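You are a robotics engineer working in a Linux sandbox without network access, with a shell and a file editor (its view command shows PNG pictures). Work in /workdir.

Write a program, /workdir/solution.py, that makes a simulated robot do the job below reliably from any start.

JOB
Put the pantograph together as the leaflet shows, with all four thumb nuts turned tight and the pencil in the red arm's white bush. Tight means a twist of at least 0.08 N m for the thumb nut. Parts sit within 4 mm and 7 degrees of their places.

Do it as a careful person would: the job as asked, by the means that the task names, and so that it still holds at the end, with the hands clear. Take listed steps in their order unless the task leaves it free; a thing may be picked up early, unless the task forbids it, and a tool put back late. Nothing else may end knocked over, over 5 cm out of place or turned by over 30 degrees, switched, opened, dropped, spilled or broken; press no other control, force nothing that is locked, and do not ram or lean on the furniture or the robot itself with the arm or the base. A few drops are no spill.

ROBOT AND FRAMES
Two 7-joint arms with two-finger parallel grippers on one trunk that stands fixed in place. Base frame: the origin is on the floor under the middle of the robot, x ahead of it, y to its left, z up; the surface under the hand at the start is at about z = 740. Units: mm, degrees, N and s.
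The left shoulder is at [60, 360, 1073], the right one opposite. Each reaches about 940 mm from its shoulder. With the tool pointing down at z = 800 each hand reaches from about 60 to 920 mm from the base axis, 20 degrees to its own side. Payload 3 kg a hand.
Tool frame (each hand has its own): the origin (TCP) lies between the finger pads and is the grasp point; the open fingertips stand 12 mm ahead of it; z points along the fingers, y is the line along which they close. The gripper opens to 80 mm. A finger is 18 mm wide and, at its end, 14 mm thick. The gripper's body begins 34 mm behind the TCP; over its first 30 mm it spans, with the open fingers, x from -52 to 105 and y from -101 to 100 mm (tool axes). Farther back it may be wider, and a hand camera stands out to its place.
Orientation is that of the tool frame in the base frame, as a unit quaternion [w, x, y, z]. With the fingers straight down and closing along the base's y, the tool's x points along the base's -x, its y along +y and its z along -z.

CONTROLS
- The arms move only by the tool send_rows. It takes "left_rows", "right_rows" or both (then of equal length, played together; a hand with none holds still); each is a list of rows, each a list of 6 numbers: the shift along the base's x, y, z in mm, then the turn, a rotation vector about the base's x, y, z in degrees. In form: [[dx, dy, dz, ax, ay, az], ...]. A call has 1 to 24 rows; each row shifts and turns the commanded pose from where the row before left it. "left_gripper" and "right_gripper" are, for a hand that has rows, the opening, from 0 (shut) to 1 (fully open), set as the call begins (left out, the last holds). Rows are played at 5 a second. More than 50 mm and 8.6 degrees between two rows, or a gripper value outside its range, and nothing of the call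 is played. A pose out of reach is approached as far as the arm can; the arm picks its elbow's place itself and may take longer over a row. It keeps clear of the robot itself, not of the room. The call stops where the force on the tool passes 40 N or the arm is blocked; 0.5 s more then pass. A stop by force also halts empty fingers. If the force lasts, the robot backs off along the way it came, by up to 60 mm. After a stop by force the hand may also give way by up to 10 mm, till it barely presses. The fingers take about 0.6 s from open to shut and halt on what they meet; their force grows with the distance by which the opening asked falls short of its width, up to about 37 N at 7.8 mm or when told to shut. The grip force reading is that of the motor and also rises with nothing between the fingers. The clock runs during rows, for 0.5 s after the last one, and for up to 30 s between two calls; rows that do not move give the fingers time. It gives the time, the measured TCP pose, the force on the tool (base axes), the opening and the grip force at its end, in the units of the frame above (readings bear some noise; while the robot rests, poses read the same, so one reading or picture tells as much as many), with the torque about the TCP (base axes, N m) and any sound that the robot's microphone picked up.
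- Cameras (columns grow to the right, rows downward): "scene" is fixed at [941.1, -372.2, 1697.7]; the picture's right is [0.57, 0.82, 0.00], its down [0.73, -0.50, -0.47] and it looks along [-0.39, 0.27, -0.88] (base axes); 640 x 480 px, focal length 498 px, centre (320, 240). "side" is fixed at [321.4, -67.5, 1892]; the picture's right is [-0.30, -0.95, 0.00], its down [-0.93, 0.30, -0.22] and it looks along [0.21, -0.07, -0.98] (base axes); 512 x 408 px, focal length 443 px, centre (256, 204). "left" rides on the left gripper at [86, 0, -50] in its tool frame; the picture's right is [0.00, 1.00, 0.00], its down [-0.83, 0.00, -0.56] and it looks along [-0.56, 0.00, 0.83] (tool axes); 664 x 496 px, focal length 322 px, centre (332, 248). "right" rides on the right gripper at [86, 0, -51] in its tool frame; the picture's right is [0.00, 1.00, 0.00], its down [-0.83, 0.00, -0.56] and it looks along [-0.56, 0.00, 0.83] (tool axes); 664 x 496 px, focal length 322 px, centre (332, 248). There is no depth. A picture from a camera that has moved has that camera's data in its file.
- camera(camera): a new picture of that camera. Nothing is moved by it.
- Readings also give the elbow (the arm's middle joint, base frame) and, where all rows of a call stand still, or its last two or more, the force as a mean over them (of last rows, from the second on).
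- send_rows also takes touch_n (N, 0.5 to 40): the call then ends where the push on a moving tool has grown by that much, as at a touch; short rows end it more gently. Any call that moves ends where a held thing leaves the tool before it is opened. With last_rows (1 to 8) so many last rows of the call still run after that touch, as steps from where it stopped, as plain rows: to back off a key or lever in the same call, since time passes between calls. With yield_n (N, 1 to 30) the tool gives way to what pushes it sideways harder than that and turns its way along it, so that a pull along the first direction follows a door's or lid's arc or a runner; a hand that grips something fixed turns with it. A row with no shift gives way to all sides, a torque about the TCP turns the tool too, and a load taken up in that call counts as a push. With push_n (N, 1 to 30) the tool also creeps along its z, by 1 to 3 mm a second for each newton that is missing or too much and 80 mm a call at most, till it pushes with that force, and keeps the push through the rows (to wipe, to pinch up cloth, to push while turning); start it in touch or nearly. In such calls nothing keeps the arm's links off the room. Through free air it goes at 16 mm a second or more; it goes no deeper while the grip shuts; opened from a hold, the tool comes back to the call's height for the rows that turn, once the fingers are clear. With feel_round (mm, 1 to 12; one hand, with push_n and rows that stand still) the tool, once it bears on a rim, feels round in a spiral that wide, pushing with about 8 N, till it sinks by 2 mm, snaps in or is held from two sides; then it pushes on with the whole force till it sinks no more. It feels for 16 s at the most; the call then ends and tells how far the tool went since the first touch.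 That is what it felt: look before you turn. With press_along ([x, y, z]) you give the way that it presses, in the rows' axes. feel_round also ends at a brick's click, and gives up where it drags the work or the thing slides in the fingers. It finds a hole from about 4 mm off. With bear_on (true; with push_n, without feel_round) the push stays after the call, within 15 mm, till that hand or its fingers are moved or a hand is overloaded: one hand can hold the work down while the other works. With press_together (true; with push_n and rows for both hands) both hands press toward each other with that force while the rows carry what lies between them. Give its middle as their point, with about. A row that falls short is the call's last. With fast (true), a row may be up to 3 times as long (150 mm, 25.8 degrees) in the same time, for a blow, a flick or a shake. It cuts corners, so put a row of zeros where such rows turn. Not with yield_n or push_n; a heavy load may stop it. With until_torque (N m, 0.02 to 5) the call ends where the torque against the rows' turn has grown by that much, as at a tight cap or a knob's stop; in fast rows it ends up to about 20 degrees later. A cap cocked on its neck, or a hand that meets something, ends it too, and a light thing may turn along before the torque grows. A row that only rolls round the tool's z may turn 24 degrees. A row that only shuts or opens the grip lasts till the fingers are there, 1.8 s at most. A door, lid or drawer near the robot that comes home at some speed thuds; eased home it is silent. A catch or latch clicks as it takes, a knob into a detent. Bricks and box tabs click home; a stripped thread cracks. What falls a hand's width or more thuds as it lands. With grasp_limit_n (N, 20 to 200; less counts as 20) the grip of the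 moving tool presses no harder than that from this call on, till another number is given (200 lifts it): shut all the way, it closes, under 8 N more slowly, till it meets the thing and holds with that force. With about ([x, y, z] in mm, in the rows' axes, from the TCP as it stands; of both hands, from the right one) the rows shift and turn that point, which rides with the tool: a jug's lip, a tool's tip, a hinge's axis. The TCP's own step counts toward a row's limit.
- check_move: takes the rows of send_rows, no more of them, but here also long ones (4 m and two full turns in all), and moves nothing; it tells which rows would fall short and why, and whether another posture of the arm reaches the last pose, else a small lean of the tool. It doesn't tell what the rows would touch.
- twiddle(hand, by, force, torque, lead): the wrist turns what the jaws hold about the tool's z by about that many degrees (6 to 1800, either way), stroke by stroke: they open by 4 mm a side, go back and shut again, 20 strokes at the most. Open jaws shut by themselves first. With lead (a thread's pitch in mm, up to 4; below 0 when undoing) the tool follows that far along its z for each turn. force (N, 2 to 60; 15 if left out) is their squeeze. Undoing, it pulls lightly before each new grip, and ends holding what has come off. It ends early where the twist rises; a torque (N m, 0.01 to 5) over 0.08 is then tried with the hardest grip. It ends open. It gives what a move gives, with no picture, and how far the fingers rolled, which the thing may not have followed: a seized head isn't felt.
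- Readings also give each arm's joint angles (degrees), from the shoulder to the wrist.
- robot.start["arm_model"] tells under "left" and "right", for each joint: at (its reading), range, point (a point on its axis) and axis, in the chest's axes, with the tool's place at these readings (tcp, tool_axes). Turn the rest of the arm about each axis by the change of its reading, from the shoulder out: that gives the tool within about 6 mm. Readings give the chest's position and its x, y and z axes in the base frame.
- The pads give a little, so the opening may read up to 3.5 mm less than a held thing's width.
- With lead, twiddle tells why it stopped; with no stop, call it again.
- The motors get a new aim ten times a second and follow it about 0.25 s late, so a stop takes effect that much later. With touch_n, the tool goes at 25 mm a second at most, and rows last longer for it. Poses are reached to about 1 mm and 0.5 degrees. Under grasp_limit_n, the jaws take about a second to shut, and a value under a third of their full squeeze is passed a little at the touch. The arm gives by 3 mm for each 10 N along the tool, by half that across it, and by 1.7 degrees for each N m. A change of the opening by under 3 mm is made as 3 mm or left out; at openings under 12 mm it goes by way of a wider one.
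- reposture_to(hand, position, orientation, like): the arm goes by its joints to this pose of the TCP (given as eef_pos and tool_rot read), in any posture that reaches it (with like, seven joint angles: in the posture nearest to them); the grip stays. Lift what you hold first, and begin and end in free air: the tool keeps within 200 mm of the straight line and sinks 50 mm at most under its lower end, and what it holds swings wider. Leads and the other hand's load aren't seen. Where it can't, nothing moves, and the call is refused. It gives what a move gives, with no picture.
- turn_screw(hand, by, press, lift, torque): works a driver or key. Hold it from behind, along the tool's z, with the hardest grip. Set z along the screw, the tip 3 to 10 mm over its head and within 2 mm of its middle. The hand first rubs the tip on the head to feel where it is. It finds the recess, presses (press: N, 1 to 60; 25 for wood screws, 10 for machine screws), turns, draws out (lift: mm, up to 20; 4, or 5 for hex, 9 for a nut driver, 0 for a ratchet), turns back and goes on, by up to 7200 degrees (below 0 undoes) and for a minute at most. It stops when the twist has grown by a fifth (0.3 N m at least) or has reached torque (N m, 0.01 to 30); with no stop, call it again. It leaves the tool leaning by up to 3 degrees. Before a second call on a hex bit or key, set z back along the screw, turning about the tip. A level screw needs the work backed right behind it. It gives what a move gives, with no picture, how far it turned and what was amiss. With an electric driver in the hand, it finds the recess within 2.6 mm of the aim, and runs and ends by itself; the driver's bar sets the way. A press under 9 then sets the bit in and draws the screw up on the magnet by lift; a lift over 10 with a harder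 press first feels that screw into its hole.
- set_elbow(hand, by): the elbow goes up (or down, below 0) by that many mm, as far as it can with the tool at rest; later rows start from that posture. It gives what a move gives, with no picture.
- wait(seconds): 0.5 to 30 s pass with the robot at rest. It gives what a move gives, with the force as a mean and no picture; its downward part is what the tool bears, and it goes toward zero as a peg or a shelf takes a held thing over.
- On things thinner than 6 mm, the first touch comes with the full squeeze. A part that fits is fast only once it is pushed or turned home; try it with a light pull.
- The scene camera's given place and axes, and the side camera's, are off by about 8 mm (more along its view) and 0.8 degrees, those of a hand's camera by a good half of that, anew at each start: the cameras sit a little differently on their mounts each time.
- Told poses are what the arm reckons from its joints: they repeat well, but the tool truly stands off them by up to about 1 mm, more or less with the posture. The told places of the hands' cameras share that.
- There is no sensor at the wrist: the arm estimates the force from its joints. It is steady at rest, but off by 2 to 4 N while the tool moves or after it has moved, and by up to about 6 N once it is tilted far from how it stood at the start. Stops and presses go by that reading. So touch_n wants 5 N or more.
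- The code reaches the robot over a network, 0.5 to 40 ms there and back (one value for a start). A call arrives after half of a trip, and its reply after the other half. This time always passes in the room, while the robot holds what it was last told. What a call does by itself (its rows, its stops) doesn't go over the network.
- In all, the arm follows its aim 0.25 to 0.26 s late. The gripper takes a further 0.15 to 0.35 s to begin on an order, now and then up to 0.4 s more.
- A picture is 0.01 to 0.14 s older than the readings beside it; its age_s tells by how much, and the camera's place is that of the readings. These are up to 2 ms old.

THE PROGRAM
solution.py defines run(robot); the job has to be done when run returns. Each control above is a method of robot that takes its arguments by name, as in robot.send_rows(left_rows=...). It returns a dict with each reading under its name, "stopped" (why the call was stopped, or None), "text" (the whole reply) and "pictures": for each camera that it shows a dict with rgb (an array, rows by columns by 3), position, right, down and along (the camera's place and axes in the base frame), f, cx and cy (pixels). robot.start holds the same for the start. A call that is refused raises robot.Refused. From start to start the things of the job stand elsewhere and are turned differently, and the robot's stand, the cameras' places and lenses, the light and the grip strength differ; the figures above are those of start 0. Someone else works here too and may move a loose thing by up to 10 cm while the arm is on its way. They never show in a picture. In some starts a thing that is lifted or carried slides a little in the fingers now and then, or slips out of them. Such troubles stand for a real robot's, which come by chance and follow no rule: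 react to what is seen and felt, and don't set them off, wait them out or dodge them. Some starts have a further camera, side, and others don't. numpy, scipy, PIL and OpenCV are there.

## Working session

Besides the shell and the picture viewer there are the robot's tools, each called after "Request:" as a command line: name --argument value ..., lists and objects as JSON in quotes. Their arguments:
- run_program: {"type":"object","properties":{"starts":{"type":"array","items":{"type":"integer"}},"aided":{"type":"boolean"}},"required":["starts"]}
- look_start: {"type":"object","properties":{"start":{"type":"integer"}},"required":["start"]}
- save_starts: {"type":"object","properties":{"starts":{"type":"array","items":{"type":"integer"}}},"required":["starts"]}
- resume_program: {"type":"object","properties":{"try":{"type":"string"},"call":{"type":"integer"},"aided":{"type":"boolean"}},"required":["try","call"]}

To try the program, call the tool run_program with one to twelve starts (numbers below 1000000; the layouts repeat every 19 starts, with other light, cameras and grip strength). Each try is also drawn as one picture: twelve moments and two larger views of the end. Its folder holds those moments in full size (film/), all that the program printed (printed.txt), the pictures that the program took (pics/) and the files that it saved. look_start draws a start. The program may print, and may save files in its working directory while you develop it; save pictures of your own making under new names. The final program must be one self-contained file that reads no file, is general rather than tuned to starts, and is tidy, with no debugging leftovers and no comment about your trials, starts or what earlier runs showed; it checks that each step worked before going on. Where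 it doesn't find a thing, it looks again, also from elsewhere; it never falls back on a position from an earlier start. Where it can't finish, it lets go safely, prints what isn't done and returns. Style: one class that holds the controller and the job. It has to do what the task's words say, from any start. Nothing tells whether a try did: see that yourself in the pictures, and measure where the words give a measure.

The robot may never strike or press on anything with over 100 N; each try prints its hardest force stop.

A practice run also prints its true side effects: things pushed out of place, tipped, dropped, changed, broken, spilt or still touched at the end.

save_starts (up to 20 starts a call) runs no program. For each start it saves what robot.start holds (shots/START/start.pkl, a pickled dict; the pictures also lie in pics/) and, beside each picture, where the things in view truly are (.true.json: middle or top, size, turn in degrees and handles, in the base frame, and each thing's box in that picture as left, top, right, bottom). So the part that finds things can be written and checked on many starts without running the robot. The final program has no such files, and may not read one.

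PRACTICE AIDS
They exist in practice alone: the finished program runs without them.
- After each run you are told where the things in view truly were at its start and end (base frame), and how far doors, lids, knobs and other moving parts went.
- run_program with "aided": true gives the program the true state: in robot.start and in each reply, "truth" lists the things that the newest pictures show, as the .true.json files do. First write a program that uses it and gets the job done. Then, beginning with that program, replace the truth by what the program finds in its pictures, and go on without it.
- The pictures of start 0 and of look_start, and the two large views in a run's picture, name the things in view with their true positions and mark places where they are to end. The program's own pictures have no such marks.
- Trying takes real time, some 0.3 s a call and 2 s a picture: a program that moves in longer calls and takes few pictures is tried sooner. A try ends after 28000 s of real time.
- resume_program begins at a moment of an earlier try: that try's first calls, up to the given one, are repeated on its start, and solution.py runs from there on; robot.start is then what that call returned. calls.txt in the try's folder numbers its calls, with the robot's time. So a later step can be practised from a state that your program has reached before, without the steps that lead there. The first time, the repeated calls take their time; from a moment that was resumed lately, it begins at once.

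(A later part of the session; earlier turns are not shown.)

```bash
cd /workdir; md5sum solution.py; wc -l solution.py; ls runs | tail -20; sed -n 1,60p solution.py
```

```text
212d1a1d19001d7c8f735c7ec90de25e  solution.py
1789 solution.py
029_start210
029_start211
031_start103
031_start153
031_start201
031_start210
031_start211
031_start212
032_start220
032_start221
032_start222
032_start223
032_start224
032_start225
032_start226
032_start227
032_start228
032_start229
032_start230
032_start231
"""Assembles the pantograph of the leaflet: studs, two layers of arms, thumb nuts, pencil.

Lengths are in mm and angles in degrees. A frame is a 4 x 4 matrix. A tool pose is the
vector [x, y, z, lean about x, lean about y, yaw]; at zero lean and yaw the fingers point
straight down and the hand camera is on the robot's side. A shape is a list of convex
parts, each a colour and its corner points; a flat part shows only on the side from which
its corners run anticlockwise.
"""
from contextlib import suppress
from itertools import product
from types import SimpleNamespace

import cv2
import numpy as np
from numpy.linalg import inv, norm
from scipy.ndimage import map_coordinates, maximum_filter
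from scipy.optimize import least_squares
from scipy.spatial.transform import Rotation

# The robot.
SIDE = {"left": 1, "right": -1}
OTHER = {"left": "right", "right": "left"}
DOWN = np.diag([-1.0, 1.0, -1.0])
UP = np.array([0.0, 0.0, 1.0])
FULL_OPENING = 80.0
FINGERTIP = 12.0
CAMERA_PLACE = np.array([86.0, 0.0, -50.5])
WRIST_BACK, WRIST_ASIDE, LONGEST_REACH, SHORTEST_REACH = 207.0, 88.0, 708.0, 308.0
PARKING = ((470.0, 500.0), (660.0, 540.0))
EASY_POSTURE = [-35.0, 0.0, 0.0, 135.0, 0.0, 45.0, -35.0]
HAND_BOXES = [((-24, -102, -100), (24, 102, -34)), ((-53, -19, -81), (-28, 19, -41)),
              ((64, -22, -84), (107, 22, -46)), ((-62, -98, -160), (62, 98, -108)),
              ((-58, -58, -290), (58, 58, -160))]
FINGER_BOXES = [((-9.5, 0, -8), (9.5, 14.5, 12)), ((-10, 0, -18), (10, 21, -8)),
                ((-11, 0, -34), (11, 27, -18))]

# The table and its colour: the logarithms of red over green and of green over blue.
TABLE_HEIGHT = 740.0
TABLE_TINT = np.array([-0.32, -0.035])
WORK_AREA = ((150.0, -750.0), (1100.0, 900.0))

# The board, in its own frame: origin on top of the nearest pocket, x away from the papers.
BOARD_THICKNESS = 14.0
BOARD_OUTLINE = ((-123.0, -185.0), (167.0, 185.0))
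BLANK_PAPER, PICTURE = ((-116.0, -178.0), (-15.9, -5.9)), ((-107.0, 7.4), (-32.9, 112.5))
POCKETS = {"near": (0.0, 0.0), "left": (73.48, 75.0), "far": (146.97, 0.0), "right": (73.48, -75.0)}
PIVOT, BUSH, POST = (0.0, 150.0), (0.0, -150.0), (36.7, -112.5)
POCKET_HALF, POCKET_DEPTH = 8.35, 9.0

# The loose things. Studs, nuts and the pencil stand on their origins; arms lie along x.
BLOCK_HALF, BLOCK_HEIGHT, CHAMFER, STUD_HEIGHT, PIN_RADIUS = 8.0, 21.0, 1.7, 46.0, 2.9
NUT_RADIUS, NUT_HEIGHT, NUT_BORE, THREAD_PITCH, THREAD_LENGTH = 12.4, 14.0, 3.1, 1.0, 6.5
HUB_RADIUS, HUB_HEIGHT = 7.0, 4.0
LINK, ARM_HALF, ARM_THICKNESS, ARM_END, ARM_BORE, BUSH_RADIUS = 105.0, 9.0, 7.0, 11.0, 3.4, 8.2
ARM_HOLES = {"short arm": (-LINK / 2, LINK / 2), "plain arm": (-LINK, 0.0, LINK), "red arm": (-LINK, 0.0, LINK)}
PENCIL_LENGTH, PENCIL_RADIUS, PENCIL_CONE, COLLAR_RADIUS, COLLAR = 60.0, 3.8, 12.0, 8.0, (25.4, 41.4)
HOLDER_HALF, HOLDER_HEIGHT, HOLDER_POST = (47.0, 72.0), 12.0, (25.0, -30.0)
HOLDER_POCKETS = ((-25.0, -50.0), (-25.0, 0.0), (-25.0, 50.0), (25.0, 50.0))
REST_HEIGHT = 15.0
LEAFLET_HALF, LEAFLET_LENGTH, LEAFLET_SLOPE, LEAFLET_RISE = 210.0, 297.0, 62.0, 3.0
```

View /workdir/runs/032_start222/film.png

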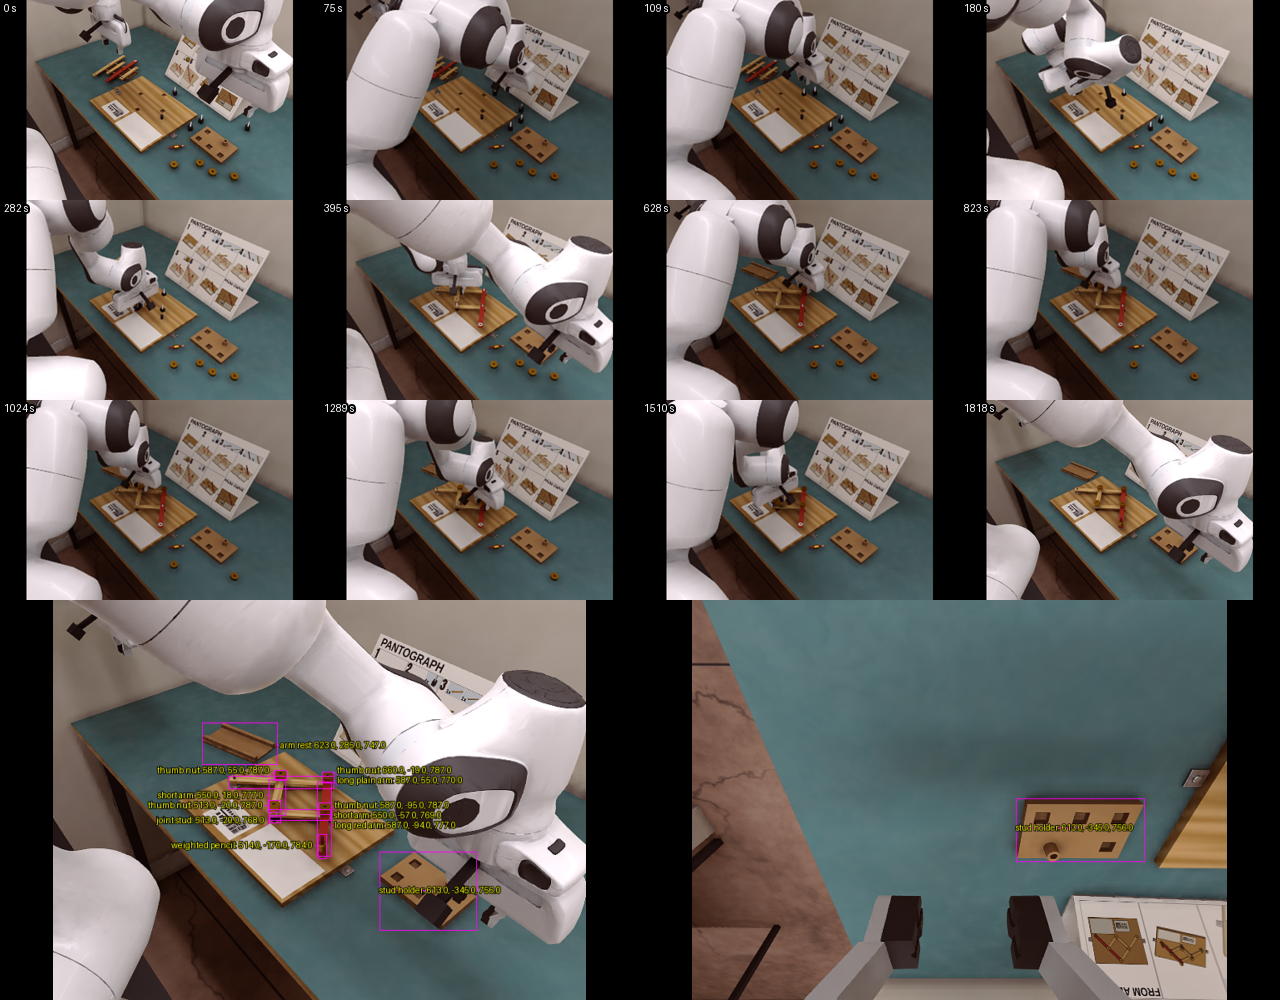

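Request:
run_program --starts '[232,233,234,235,236,237,238]'

```text
start 232: the program ran to its end; ended at 1802 s after 589 calls; force stops 0; side effects: none; picture: runs/033_start232/film.png
truly, at the start (base frame, mm): joint stud middle [488.0, -318.0, 763.0], turned 16.0 degrees; joint stud middle [583.0, -479.0, 763.0], turned -60.0 degrees; joint stud middle [458.0, -451.0, 763.0], turned 26.0 degrees; joint stud middle [342.0, -352.0, 763.0], turned -87.0 degrees; long plain arm middle [578.0, 367.0, 758.0], turned -22.0 degrees; short arm middle [561.0, 327.0, 758.0], turned -22.0 degrees; short arm middle [527.0, 245.0, 758.0], turned -22.0 degrees; long red arm middle [544.0, 286.0, 758.0], turned -22.0 degrees; weighted pencil middle [512.0, -224.0, 748.0], turned -122.0 degrees; thumb nut middle [411.0, -367.0, 747.0], turned -88.0 degrees; thumb nut middle [415.0, -290.0, 747.0], turned 96.0 degrees; thumb nut middle [344.0, -436.0, 747.0], turned -75.0 degrees; thumb nut middle [392.0, -238.0, 747.0], turned 74.0 degrees; leaflet middle [772.0, -66.0, 873.0], turned -86.0 degrees; stud holder middle [563.0, -345.0, 756.0], turned -90.0 degrees; arm rest middle [552.0, 306.0, 747.0], turned -112.0 degrees
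truly, at the end (base frame, mm): joint stud middle [536.0, 55.0, 768.0], turned -2.0 degrees; joint stud middle [537.0, -95.0, 768.0], turned -92.0 degrees; joint stud middle [610.0, -20.0, 768.0], turned -1.0 degrees; joint stud middle [463.0, -20.0, 768.0], turned -92.0 degrees; long plain arm middle [537.0, 54.0, 770.0], turned -45.0 degrees; short arm middle [500.0, 18.0, 777.0], turned -135.0 degrees; short arm middle [500.0, -57.0, 769.0], turned -45.0 degrees; long red arm middle [536.0, -95.0, 777.0], turned -134.0 degrees; weighted pencil middle [463.0, -170.0, 784.0], turned -12.0 degrees; thumb nut middle [537.0, -95.0, 787.0], turned -30.0 degrees; thumb nut middle [610.0, -20.0, 787.0], turned 154.0 degrees; thumb nut middle [463.0, -20.0, 787.0], turned 13.0 degrees; thumb nut middle [536.0, 55.0, 787.0], turned 70.0 degrees; stud holder middle [563.0, -345.0, 756.0], turned -90.0 degrees; arm rest middle [552.0, 306.0, 747.0], turned -112.0 degrees
Done: the stud in the far pocket
Done: the stud in the left pocket
Done: the stud in the right pocket
Done: the stud in the near pocket
Done: the long plain arm
Done: the lower short arm
Done: the red arm
Done: the upper short arm
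Done: the thumb nut on the far stud
Done: the thumb nut on the left stud
Done: the thumb nut on the right stud
Done: the thumb nut on the near stud
Done: the pencil in the bush

start 233: the program ran to its end; ended at 1946 s after 584 calls; force stops 0; side effects: none; picture: runs/033_start233/film.png
truly, at the start (base frame, mm): joint stud middle [468.0, -428.0, 763.0], turned -3.0 degrees; joint stud middle [466.0, -226.0, 763.0], turned -17.0 degrees; joint stud middle [315.0, -222.0, 763.0], turned 114.0 degrees; joint stud middle [554.0, -434.0, 763.0], turned 95.0 degrees; long plain arm middle [430.0, 446.0, 758.0], turned 28.0 degrees; short arm middle [451.0, 408.0, 758.0], turned 28.0 degrees; short arm middle [493.0, 330.0, 758.0], turned 28.0 degrees; long red arm middle [472.0, 369.0, 758.0], turned 28.0 degrees; weighted pencil middle [647.0, -102.0, 748.0], turned -18.0 degrees; thumb nut middle [367.0, -285.0, 747.0], turned -92.0 degrees; thumb nut middle [508.0, -184.0, 747.0], turned 179.0 degrees; thumb nut middle [409.0, -237.0, 747.0], turned -9.0 degrees; thumb nut middle [369.0, -358.0, 747.0], turned -107.0 degrees; leaflet middle [805.0, 76.0, 873.0], turned -82.0 degrees; stud holder middle [563.0, -295.0, 756.0], turned -90.0 degrees
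truly, at the end (base frame, mm): joint stud middle [610.0, 30.0, 768.0], turned 0.0 degrees; joint stud middle [537.0, -45.0, 768.0], turned 0.0 degrees; joint stud middle [463.0, 30.0, 768.0], turned 90.0 degrees; joint stud middle [537.0, 105.0, 768.0], turned 89.0 degrees; long plain arm middle [536.0, 105.0, 770.0], turned -46.0 degrees; short arm middle [499.0, -7.0, 769.0], turned -45.0 degrees; short arm middle [500.0, 67.0, 777.0], turned 46.0 degrees; long red arm middle [536.0, -44.0, 777.0], turned -134.0 degrees; weighted pencil middle [463.0, -119.0, 784.0], turned 12.0 degrees; thumb nut middle [537.0, 105.0, 787.0], turned -95.0 degrees; thumb nut middle [537.0, -45.0, 787.0], turned 178.0 degrees; thumb nut middle [610.0, 30.0, 787.0], turned 65.0 degrees; thumb nut middle [463.0, 30.0, 787.0], turned -33.0 degrees; arm rest middle [461.0, 388.0, 747.0], turned -62.0 degrees; stud holder middle [563.0, -295.0, 756.0], turned -90.0 degrees
Done: the stud in the far pocket
Done: the stud in the left pocket
Done: the stud in the right pocket
Done: the stud in the near pocket
Done: the long plain arm
Done: the lower short arm
Done: the red arm
Done: the upper short arm
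Done: the thumb nut on the far stud
Done: the thumb nut on the left stud
Done: the thumb nut on the right stud
Done: the thumb nut on the near stud
Done: the pencil in the bush

start 234: the program ran to its end; ended at 1888 s after 620 calls; force stops 0; side effects: none; picture: runs/033_start234/film.png
truly, at the start (base frame, mm): joint stud middle [801.0, -18.0, 763.0], turned -18.0 degrees; joint stud middle [529.0, -230.0, 763.0], turned -133.0 degrees; joint stud middle [472.0, -298.0, 763.0], turned -56.0 degrees; joint stud middle [594.0, -225.0, 763.0], turned -20.0 degrees; long plain arm middle [551.0, 384.0, 758.0], turned -10.0 degrees; short arm middle [544.0, 341.0, 758.0], turned -10.0 degrees; short arm middle [528.0, 254.0, 758.0], turned -10.0 degrees; long red arm middle [536.0, 298.0, 758.0], turned -10.0 degrees; weighted pencil middle [756.0, -346.0, 748.0], turned 145.0 degrees; thumb nut middle [455.0, -203.0, 747.0], turned -57.0 degrees; thumb nut middle [670.0, -446.0, 747.0], turned -79.0 degrees; thumb nut middle [547.0, -273.0, 747.0], turned 160.0 degrees; thumb nut middle [509.0, -352.0, 747.0], turned -7.0 degrees; stud holder middle [690.0, -335.0, 756.0], turned -91.0 degrees; arm rest middle [540.0, 319.0, 747.0], turned -100.0 degrees
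truly, at the end (base frame, mm): joint stud middle [613.0, -20.0, 768.0], turned -1.0 degrees; joint stud middle [687.0, -95.0, 768.0], turned -91.0 degrees; joint stud middle [686.0, 55.0, 768.0], turned -92.0 degrees; joint stud middle [760.0, -20.0, 768.0], turned -91.0 degrees; long plain arm middle [686.0, 55.0, 770.0], turned -46.0 degrees; short arm middle [650.0, 18.0, 777.0], turned -135.0 degrees; short arm middle [650.0, -57.0, 769.0], turned -45.0 degrees; long red arm middle [686.0, -95.0, 777.0], turned -134.0 degrees; weighted pencil middle [613.0, -171.0, 784.0], turned -173.0 degrees; thumb nut middle [760.0, -20.0, 787.0], turned -29.0 degrees; thumb nut middle [613.0, -20.0, 787.0], turned -20.0 degrees; thumb nut middle [687.0, -95.0, 787.0], turned -142.0 degrees; thumb nut middle [686.0, 55.0, 787.0], turned 41.0 degrees; arm rest middle [540.0, 319.0, 747.0], turned -100.0 degrees; stud holder middle [690.0, -335.0, 756.0], turned -91.0 degrees
the stud in the far pocket: the stud slipped out of the fingers
Done: the stud in the far pocket
Done: the stud in the left pocket
Done: the stud in the right pocket
Done: the stud in the near pocket
Done: the long plain arm
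Done: the lower short arm
Done: the red arm
Done: the upper short arm
Done: the thumb nut on the far stud
Done: the thumb nut on the left stud
Done: the thumb nut on the right stud
Done: the thumb nut on the near stud
Done: the pencil in the bush

start 235: the program ran to its end; ended at 1872 s after 608 calls; force stops 0; side effects: none; picture: runs/033_start235/film.png
truly, at the start (base frame, mm): joint stud middle [697.0, -104.0, 763.0], turned 116.0 degrees; joint stud middle [378.0, -97.0, 763.0], turned 53.0 degrees; joint stud middle [702.0, -319.0, 763.0], turned -173.0 degrees; joint stud middle [464.0, -218.0, 763.0], turned -76.0 degrees; long plain arm middle [565.0, 514.0, 758.0], turned -2.0 degrees; short arm middle [563.0, 470.0, 758.0], turned -2.0 degrees; short arm middle [560.0, 382.0, 758.0], turned -2.0 degrees; long red arm middle [562.0, 426.0, 758.0], turned -2.0 degrees; weighted pencil middle [575.0, -366.0, 748.0], turned -179.0 degrees; thumb nut middle [523.0, -184.0, 747.0], turned 141.0 degrees; thumb nut middle [514.0, -112.0, 747.0], turned -42.0 degrees; thumb nut middle [693.0, -6.0, 747.0], turned 14.0 degrees; thumb nut middle [450.0, -106.0, 747.0], turned 60.0 degrees; stud holder middle [613.0, -195.0, 756.0], turned -90.0 degrees; arm rest middle [563.0, 448.0, 747.0], turned -92.0 degrees; leaflet middle [826.0, 123.0, 873.0], turned -91.0 degrees
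truly, at the end (base frame, mm): joint stud middle [513.0, 130.0, 768.0], turned 90.0 degrees; joint stud middle [660.0, 130.0, 768.0], turned 90.0 degrees; joint stud middle [587.0, 55.0, 768.0], turned 179.0 degrees; joint stud middle [587.0, 205.0, 768.0], turned -90.0 degrees; long plain arm middle [587.0, 205.0, 770.0], turned -45.0 degrees; short arm middle [550.0, 168.0, 777.0], turned -135.0 degrees; short arm middle [550.0, 93.0, 769.0], turned -45.0 degrees; long red arm middle [587.0, 56.0, 777.0], turned -134.0 degrees; weighted pencil middle [514.0, -20.0, 784.0], turned 173.0 degrees; thumb nut middle [587.0, 205.0, 787.0], turned 141.0 degrees; thumb nut middle [587.0, 55.0, 787.0], turned -35.0 degrees; thumb nut middle [513.0, 130.0, 787.0], turned 87.0 degrees; thumb nut middle [660.0, 130.0, 787.0], turned 130.0 degrees; arm rest middle [563.0, 448.0, 747.0], turned -92.0 degrees; stud holder middle [613.0, -195.0, 756.0], turned -90.0 degrees
Done: the stud in the far pocket
Done: the stud in the left pocket
Done: the stud in the right pocket
Done: the stud in the near pocket
Done: the long plain arm
Done: the lower short arm
Done: the red arm
the upper short arm: the short arm slipped out of the fingers
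Done: the upper short arm
the thumb nut on the far stud: the nut slipped out of the fingers
Done: the thumb nut on the far stud
the thumb nut on the left stud: the fingers did not close on the nut
Done: the thumb nut on the left stud
Done: the thumb nut on the right stud
Done: the thumb nut on the near stud
Done: the pencil in the bush

start 236: the program ran to its end; ended at 1947 s after 651 calls; force stops 0; side effects: none; picture: runs/033_start236/film.png
truly, at the start (base frame, mm): joint stud middle [689.0, -402.0, 763.0], turned 90.0 degrees; joint stud middle [487.0, -170.0, 763.0], turned 104.0 degrees; joint stud middle [622.0, -277.0, 763.0], turned 42.0 degrees; joint stud middle [619.0, -156.0, 748.0], turned 23.0 degrees; long plain arm middle [532.0, 435.0, 758.0], turned -5.0 degrees; short arm middle [529.0, 391.0, 758.0], turned -5.0 degrees; short arm middle [522.0, 304.0, 758.0], turned -5.0 degrees; long red arm middle [525.0, 347.0, 758.0], turned -5.0 degrees; weighted pencil middle [724.0, -146.0, 748.0], turned -80.0 degrees; thumb nut middle [538.0, -269.0, 747.0], turned -73.0 degrees; thumb nut middle [845.0, -359.0, 747.0], turned -18.0 degrees; thumb nut middle [575.0, -174.0, 747.0], turned -24.0 degrees; thumb nut middle [918.0, -215.0, 747.0], turned 71.0 degrees; leaflet middle [927.0, 120.0, 873.0], turned -74.0 degrees; arm rest middle [527.0, 369.0, 747.0], turned -95.0 degrees; stud holder middle [713.0, -245.0, 756.0], turned -90.0 degrees
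truly, at the end (base frame, mm): joint stud middle [687.0, 5.0, 768.0], turned 89.0 degrees; joint stud middle [760.0, 80.0, 768.0], turned 89.0 degrees; joint stud middle [613.0, 80.0, 768.0], turned -2.0 degrees; joint stud middle [687.0, 155.0, 768.0], turned -91.0 degrees; long plain arm middle [687.0, 155.0, 770.0], turned -46.0 degrees; short arm middle [650.0, 43.0, 769.0], turned -45.0 degrees; short arm middle [650.0, 118.0, 777.0], turned 46.0 degrees; long red arm middle [686.0, 5.0, 777.0], turned -134.0 degrees; weighted pencil middle [613.0, -70.0, 784.0], turned -8.0 degrees; thumb nut middle [687.0, 155.0, 787.0], turned -101.0 degrees; thumb nut middle [687.0, 5.0, 787.0], turned 40.0 degrees; thumb nut middle [760.0, 80.0, 787.0], turned -25.0 degrees; thumb nut middle [613.0, 80.0, 787.0], turned 69.0 degrees; arm rest middle [527.0, 369.0, 747.0], turned -95.0 degrees; stud holder middle [713.0, -245.0, 756.0], turned -90.0 degrees
Done: the stud in the far pocket
Done: the stud in the left pocket
Done: the stud in the right pocket
Done: the stud in the near pocket
Done: the long plain arm
Done: the lower short arm
Done: the red arm
Done: the upper short arm
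Done: the thumb nut on the far stud
the thumb nut on the left stud: the nut slipped out of the fingers
Done: the thumb nut on the left stud
Done: the thumb nut on the right stud
Done: the thumb nut on the near stud
Done: the pencil in the bush

start 237: the program ran to its end; ended at 1738 s after 548 calls; force stops 0; side effects: none; picture: runs/033_start237/film.png
truly, at the start (base frame, mm): joint stud middle [543.0, -202.0, 763.0], turned -62.0 degrees; joint stud middle [417.0, -115.0, 763.0], turned 133.0 degrees; joint stud middle [411.0, -202.0, 763.0], turned -26.0 degrees; joint stud middle [716.0, -450.0, 763.0], turned 70.0 degrees; long plain arm middle [632.0, 420.0, 758.0], turned -27.0 degrees; short arm middle [612.0, 380.0, 758.0], turned -27.0 degrees; short arm middle [573.0, 302.0, 758.0], turned -27.0 degrees; long red arm middle [593.0, 341.0, 758.0], turned -27.0 degrees; weighted pencil middle [789.0, -363.0, 748.0], turned -154.0 degrees; thumb nut middle [509.0, -455.0, 747.0], turned -107.0 degrees; thumb nut middle [714.0, -194.0, 747.0], turned -105.0 degrees; thumb nut middle [515.0, -259.0, 747.0], turned -47.0 degrees; thumb nut middle [468.0, -390.0, 747.0], turned -134.0 degrees; stud holder middle [663.0, -295.0, 756.0], turned -90.0 degrees; leaflet middle [916.0, 34.0, 873.0], turned -83.0 degrees; arm rest middle [602.0, 361.0, 747.0], turned -117.0 degrees
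truly, at the end (base frame, mm): joint stud middle [637.0, -44.0, 768.0], turned -90.0 degrees; joint stud middle [563.0, 30.0, 768.0], turned 90.0 degrees; joint stud middle [710.0, 31.0, 768.0], turned 0.0 degrees; joint stud middle [637.0, 105.0, 768.0], turned 90.0 degrees; long plain arm middle [637.0, 105.0, 770.0], turned -46.0 degrees; short arm middle [600.0, 68.0, 777.0], turned -135.0 degrees; short arm middle [599.0, -7.0, 769.0], turned -45.0 degrees; long red arm middle [637.0, -44.0, 777.0], turned -134.0 degrees; weighted pencil middle [563.0, -120.0, 784.0], turned 174.0 degrees; thumb nut middle [637.0, -44.0, 787.0], turned -48.0 degrees; thumb nut middle [563.0, 30.0, 787.0], turned -61.0 degrees; thumb nut middle [710.0, 31.0, 787.0], turned 9.0 degrees; thumb nut middle [637.0, 105.0, 787.0], turned -75.0 degrees; arm rest middle [602.0, 361.0, 747.0], turned -117.0 degrees; stud holder middle [663.0, -295.0, 756.0], turned -90.0 degrees
Done: the stud in the far pocket
Done: the stud in the left pocket
Done: the stud in the right pocket
the stud in the near pocket: the stud slipped out of the fingers
Done: the stud in the near pocket
Done: the long plain arm
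Done: the lower short arm
Done: the red arm
Done: the upper short arm
Done: the thumb nut on the far stud
Done: the thumb nut on the left stud
Done: the thumb nut on the right stud
Done: the thumb nut on the near stud
Done: the pencil in the bush

start 238: the program ran to its end; ended at 1804 s after 577 calls; force stops 0; side effects: none; picture: runs/033_start238/film.png
truly, at the start (base frame, mm): joint stud middle [578.0, -112.0, 763.0], turned 152.0 degrees; joint stud middle [822.0, -178.0, 763.0], turned 28.0 degrees; joint stud middle [467.0, -140.0, 763.0], turned 107.0 degrees; joint stud middle [715.0, -91.0, 763.0], turned -156.0 degrees; long plain arm middle [486.0, 479.0, 758.0], turned -9.0 degrees; short arm middle [479.0, 436.0, 758.0], turned -9.0 degrees; short arm middle [465.0, 349.0, 758.0], turned -9.0 degrees; long red arm middle [472.0, 392.0, 758.0], turned -9.0 degrees; weighted pencil middle [525.0, -147.0, 748.0], turned 140.0 degrees; thumb nut middle [422.0, 123.0, 747.0], turned 155.0 degrees; thumb nut middle [528.0, -92.0, 747.0], turned 32.0 degrees; thumb nut middle [729.0, -298.0, 747.0], turned -77.0 degrees; thumb nut middle [514.0, -260.0, 747.0], turned -92.0 degrees; stud holder middle [663.0, -195.0, 756.0], turned -90.0 degrees; arm rest middle [475.0, 414.0, 747.0], turned -99.0 degrees; leaflet middle [847.0, 88.0, 873.0], turned -92.0 degrees
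truly, at the end (base frame, mm): joint stud middle [637.0, 205.0, 768.0], turned -180.0 degrees; joint stud middle [563.0, 130.0, 768.0], turned -1.0 degrees; joint stud middle [710.0, 130.0, 768.0], turned 179.0 degrees; joint stud middle [637.0, 55.0, 768.0], turned 180.0 degrees; long plain arm middle [637.0, 205.0, 770.0], turned -46.0 degrees; short arm middle [600.0, 93.0, 769.0], turned -45.0 degrees; short arm middle [600.0, 167.0, 777.0], turned 45.0 degrees; long red arm middle [636.0, 55.0, 777.0], turned -134.0 degrees; weighted pencil middle [563.0, -20.0, 784.0], turned 170.0 degrees; thumb nut middle [710.0, 130.0, 787.0], turned -177.0 degrees; thumb nut middle [637.0, 205.0, 787.0], turned 31.0 degrees; thumb nut middle [563.0, 130.0, 787.0], turned -2.0 degrees; thumb nut middle [637.0, 55.0, 787.0], turned -18.0 degrees; arm rest middle [475.0, 414.0, 747.0], turned -99.0 degrees; stud holder middle [663.0, -195.0, 756.0], turned -90.0 degrees
Done: the stud in the far pocket
Done: the stud in the left pocket
Done: the stud in the right pocket
Done: the stud in the near pocket
Done: the long plain arm
Done: the lower short arm
Done: the red arm
Done: the upper short arm
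Done: the thumb nut on the far stud
Done: the thumb nut on the left stud
Done: the thumb nut on the right stud
Done: the thumb nut on the near stud
Done: the pencil in the bush
```

View /workdir/runs/033_start235/film.png

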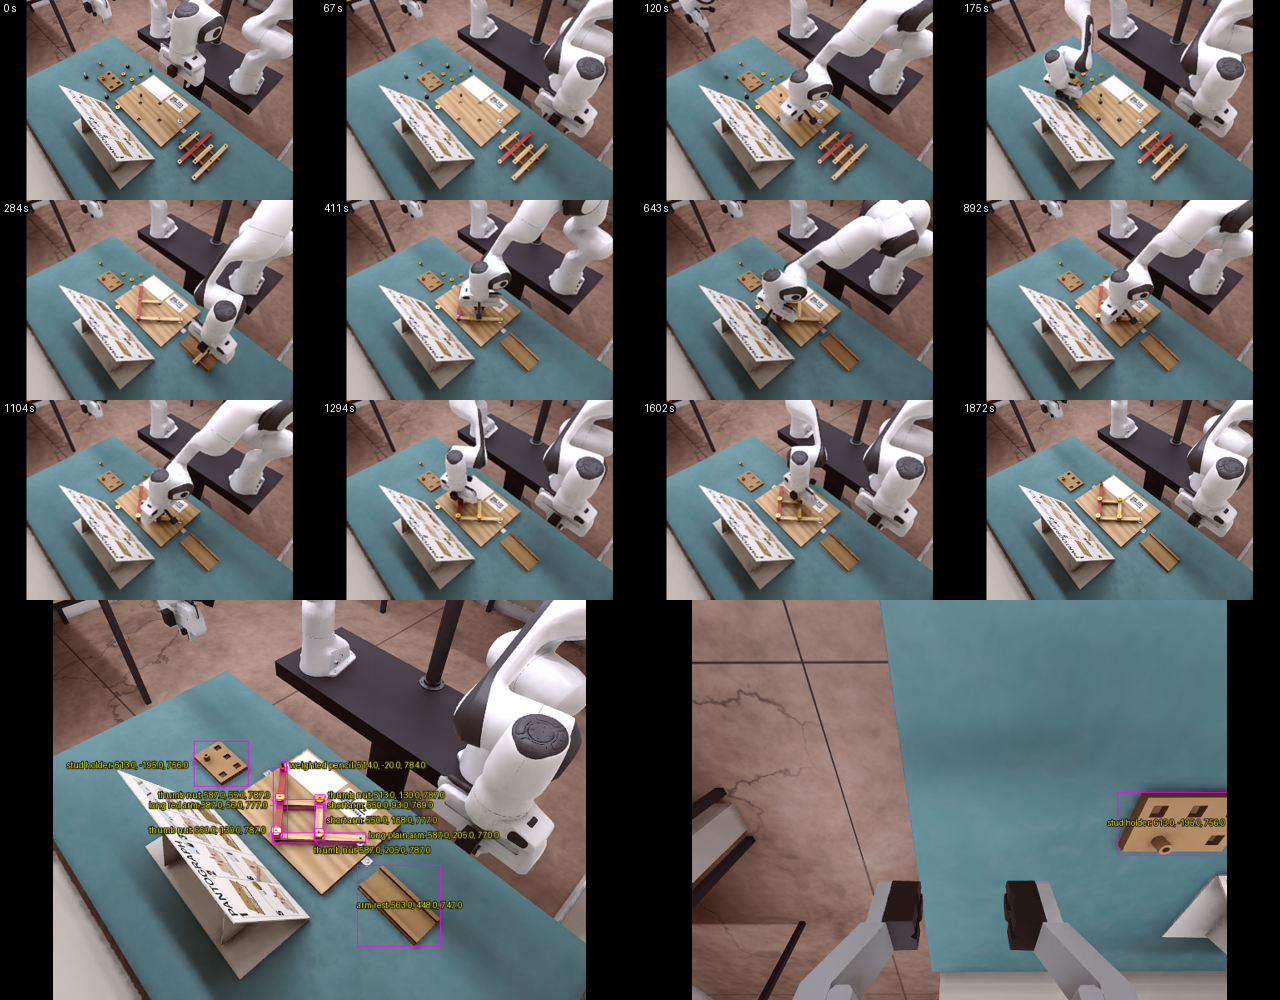

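```bash
cd /workdir; md5sum solution.py; ls runs/033_start235; grep -n twiddle runs/033_start235/calls.txt | cut -c1-260 | head -40; echo; grep -n -A32 "def tighten" solution.py; echo; for d in runs/032_start* runs/033_start*; do echo "$d done=$(grep -c '^Done' $d/printed.txt)"; grep -v '^Done' $d/printed.txt | sed 's/^/     /'; done
```

```text
212d1a1d19001d7c8f735c7ec90de25e  solution.py
calls.txt
film
film.png
pics
printed.txt
solution.py
271:271 488.7 s twiddle
273:273 499.9 s twiddle
275:275 510.8 s twiddle
277:277 521.9 s twiddle
279:279 532.9 s twiddle
281:281 543.8 s twiddle
283:283 554.9 s twiddle
285:285 565.8 s twiddle
287:287 576.7 s twiddle
289:289 587.6 s twiddle
291:291 598.5 s twiddle
293:293 609.6 s twiddle
295:295 620.5 s twiddle
297:297 631.7 s twiddle
299:299 642.9 s twiddle
301:301 653.8 s twiddle
303:303 664.9 s twiddle
305:305 675.8 s twiddle
307:307 686.7 s twiddle
309:309 697.8 s twiddle
311:311 708.8 s twiddle
315:315 721.5 s twiddle
317:317 732.4 s twiddle
320:320 744.4 s twiddle
322:322 762.5 s twiddle
324:324 777.4 s twiddle
365:365 859.3 s twiddle
367:367 870.4 s twiddle
369:369 881.5 s twiddle
371:371 892.4 s twiddle
373:373 903.5 s twiddle
375:375 914.3 s twiddle
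377:377 925.2 s twiddle
379:379 936.3 s twiddle
381:381 947.5 s twiddle
383:383 958.6 s twiddle
385:385 969.6 s twiddle
387:387 980.7 s twiddle
389:389 992.0 s twiddle
391:391 1003.2 s twiddle

1613:    def tighten(self, hand, seat):
1614-        """Runs a nut that rests on its stud down the thread, stroke by stroke, until it is tight."""
1615-        obstacles, choices = self.obstacles(), []
1616-        for yaw in AROUND:
1617-            pose = self.pose_for(hand, frame(carry(seat, (NUT_HEIGHT + 2) * UP), turn_z(yaw) @ DOWN))
1618-            cost, stroke = self.choose_stroke(hand, pose, obstacles)
1619-            choices.append((cost + self.miss(hand, pose) / 180, stroke, pose))
1620-        cost, stroke, pose = min(choices, key=lambda choice: choice[0])
1621-        require(cost < np.inf, "there is no room to turn the nut")
1622-        self.go(hand, shifted(pose, 30 * UP), 2 * NUT_RADIUS + 13)
1623-        self.settle(hand, shifted(pose, 30 * UP))
1624-        require(self.lower(hand, pose, 2.5) < 3, "the fingers met something beside the nut")
1625-        turned = stops = 0
1626-        while stops < 2:
1627-            self.settle(hand, pose, within=1.2)
1628-            self.reading = self.robot.twiddle(hand=hand, by=stroke, lead=THREAD_PITCH, torque=TIGHT)
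1629-            stop = self.reading["stopped"] or ""
1630-            turned += max(self.reading["fingers rolled"], 10)
1631-            stops = stops + 1 if "torque" in stop else 0
1632-            require(self.opening(hand) > 2 * NUT_RADIUS and "force" not in stop, "the fingers lost the nut")
1633-            require(turned < 360 * (THREAD_LENGTH / THREAD_PITCH + 3), "the nut does not get tight")
1634-        self.rise(hand, HOVER)
1635-
1636-    def check_place(self, hand, kind, seat, play=0.0):
1637-        """Checks by pictures that a thing sits in a seat, or up to some play higher; gives the seat as seen."""
1638-        shape = [(None, top_of(kind))] if SHAPES[kind][0][0] == "pale" else SHAPES[kind]
1639-        for yaw in (None, -40, 40):
1640-            if yaw:
1641-                self.go(hand, self.viewpoint(hand, seat[:3, 3], 170, 10, yaw))
1642-            view = self.photograph(hand)
1643-            sighted = self.sight_board(hand, view) @ inv(self.board) @ seat
1644-            for height, reaches in product(np.arange(play, -1, -3), ((3, 2), (6, 3, 2))):
1645-                expected = frame(height * UP) @ sighted

runs/032_start220 done=13
     the pencil in the bush: the fingers did not close on the pencil
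runs/032_start221 done=13
runs/032_start222 done=13
     the stud in the far pocket: the stud slipped out of the fingers
     the stud in the left pocket: the stud slipped out of the fingers
     the stud in the left pocket: the fingers did not close on the stud
runs/032_start223 done=13
runs/032_start224 done=13
runs/032_start225 done=13
runs/032_start226 done=13
runs/032_start227 done=13
     the thumb nut on the near stud: the fingers did not close on the nut
runs/032_start228 done=13
runs/032_start229 done=13
runs/032_start230 done=13
runs/032_start231 done=13
     the thumb nut on the far stud: the fingers did not close on the nut
runs/033_start232 done=13
runs/033_start233 done=13
runs/033_start234 done=13
     the stud in the far pocket: the stud slipped out of the fingers
runs/033_start235 done=13
     the upper short arm: the short arm slipped out of the fingers
     the thumb nut on the far stud: the nut slipped out of the fingers
     the thumb nut on the left stud: the fingers did not close on the nut
runs/033_start236 done=13
     the thumb nut on the left stud: the nut slipped out of the fingers
runs/033_start237 done=13
     the stud in the near pocket: the stud slipped out of the fingers
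runs/033_start238 done=13
```

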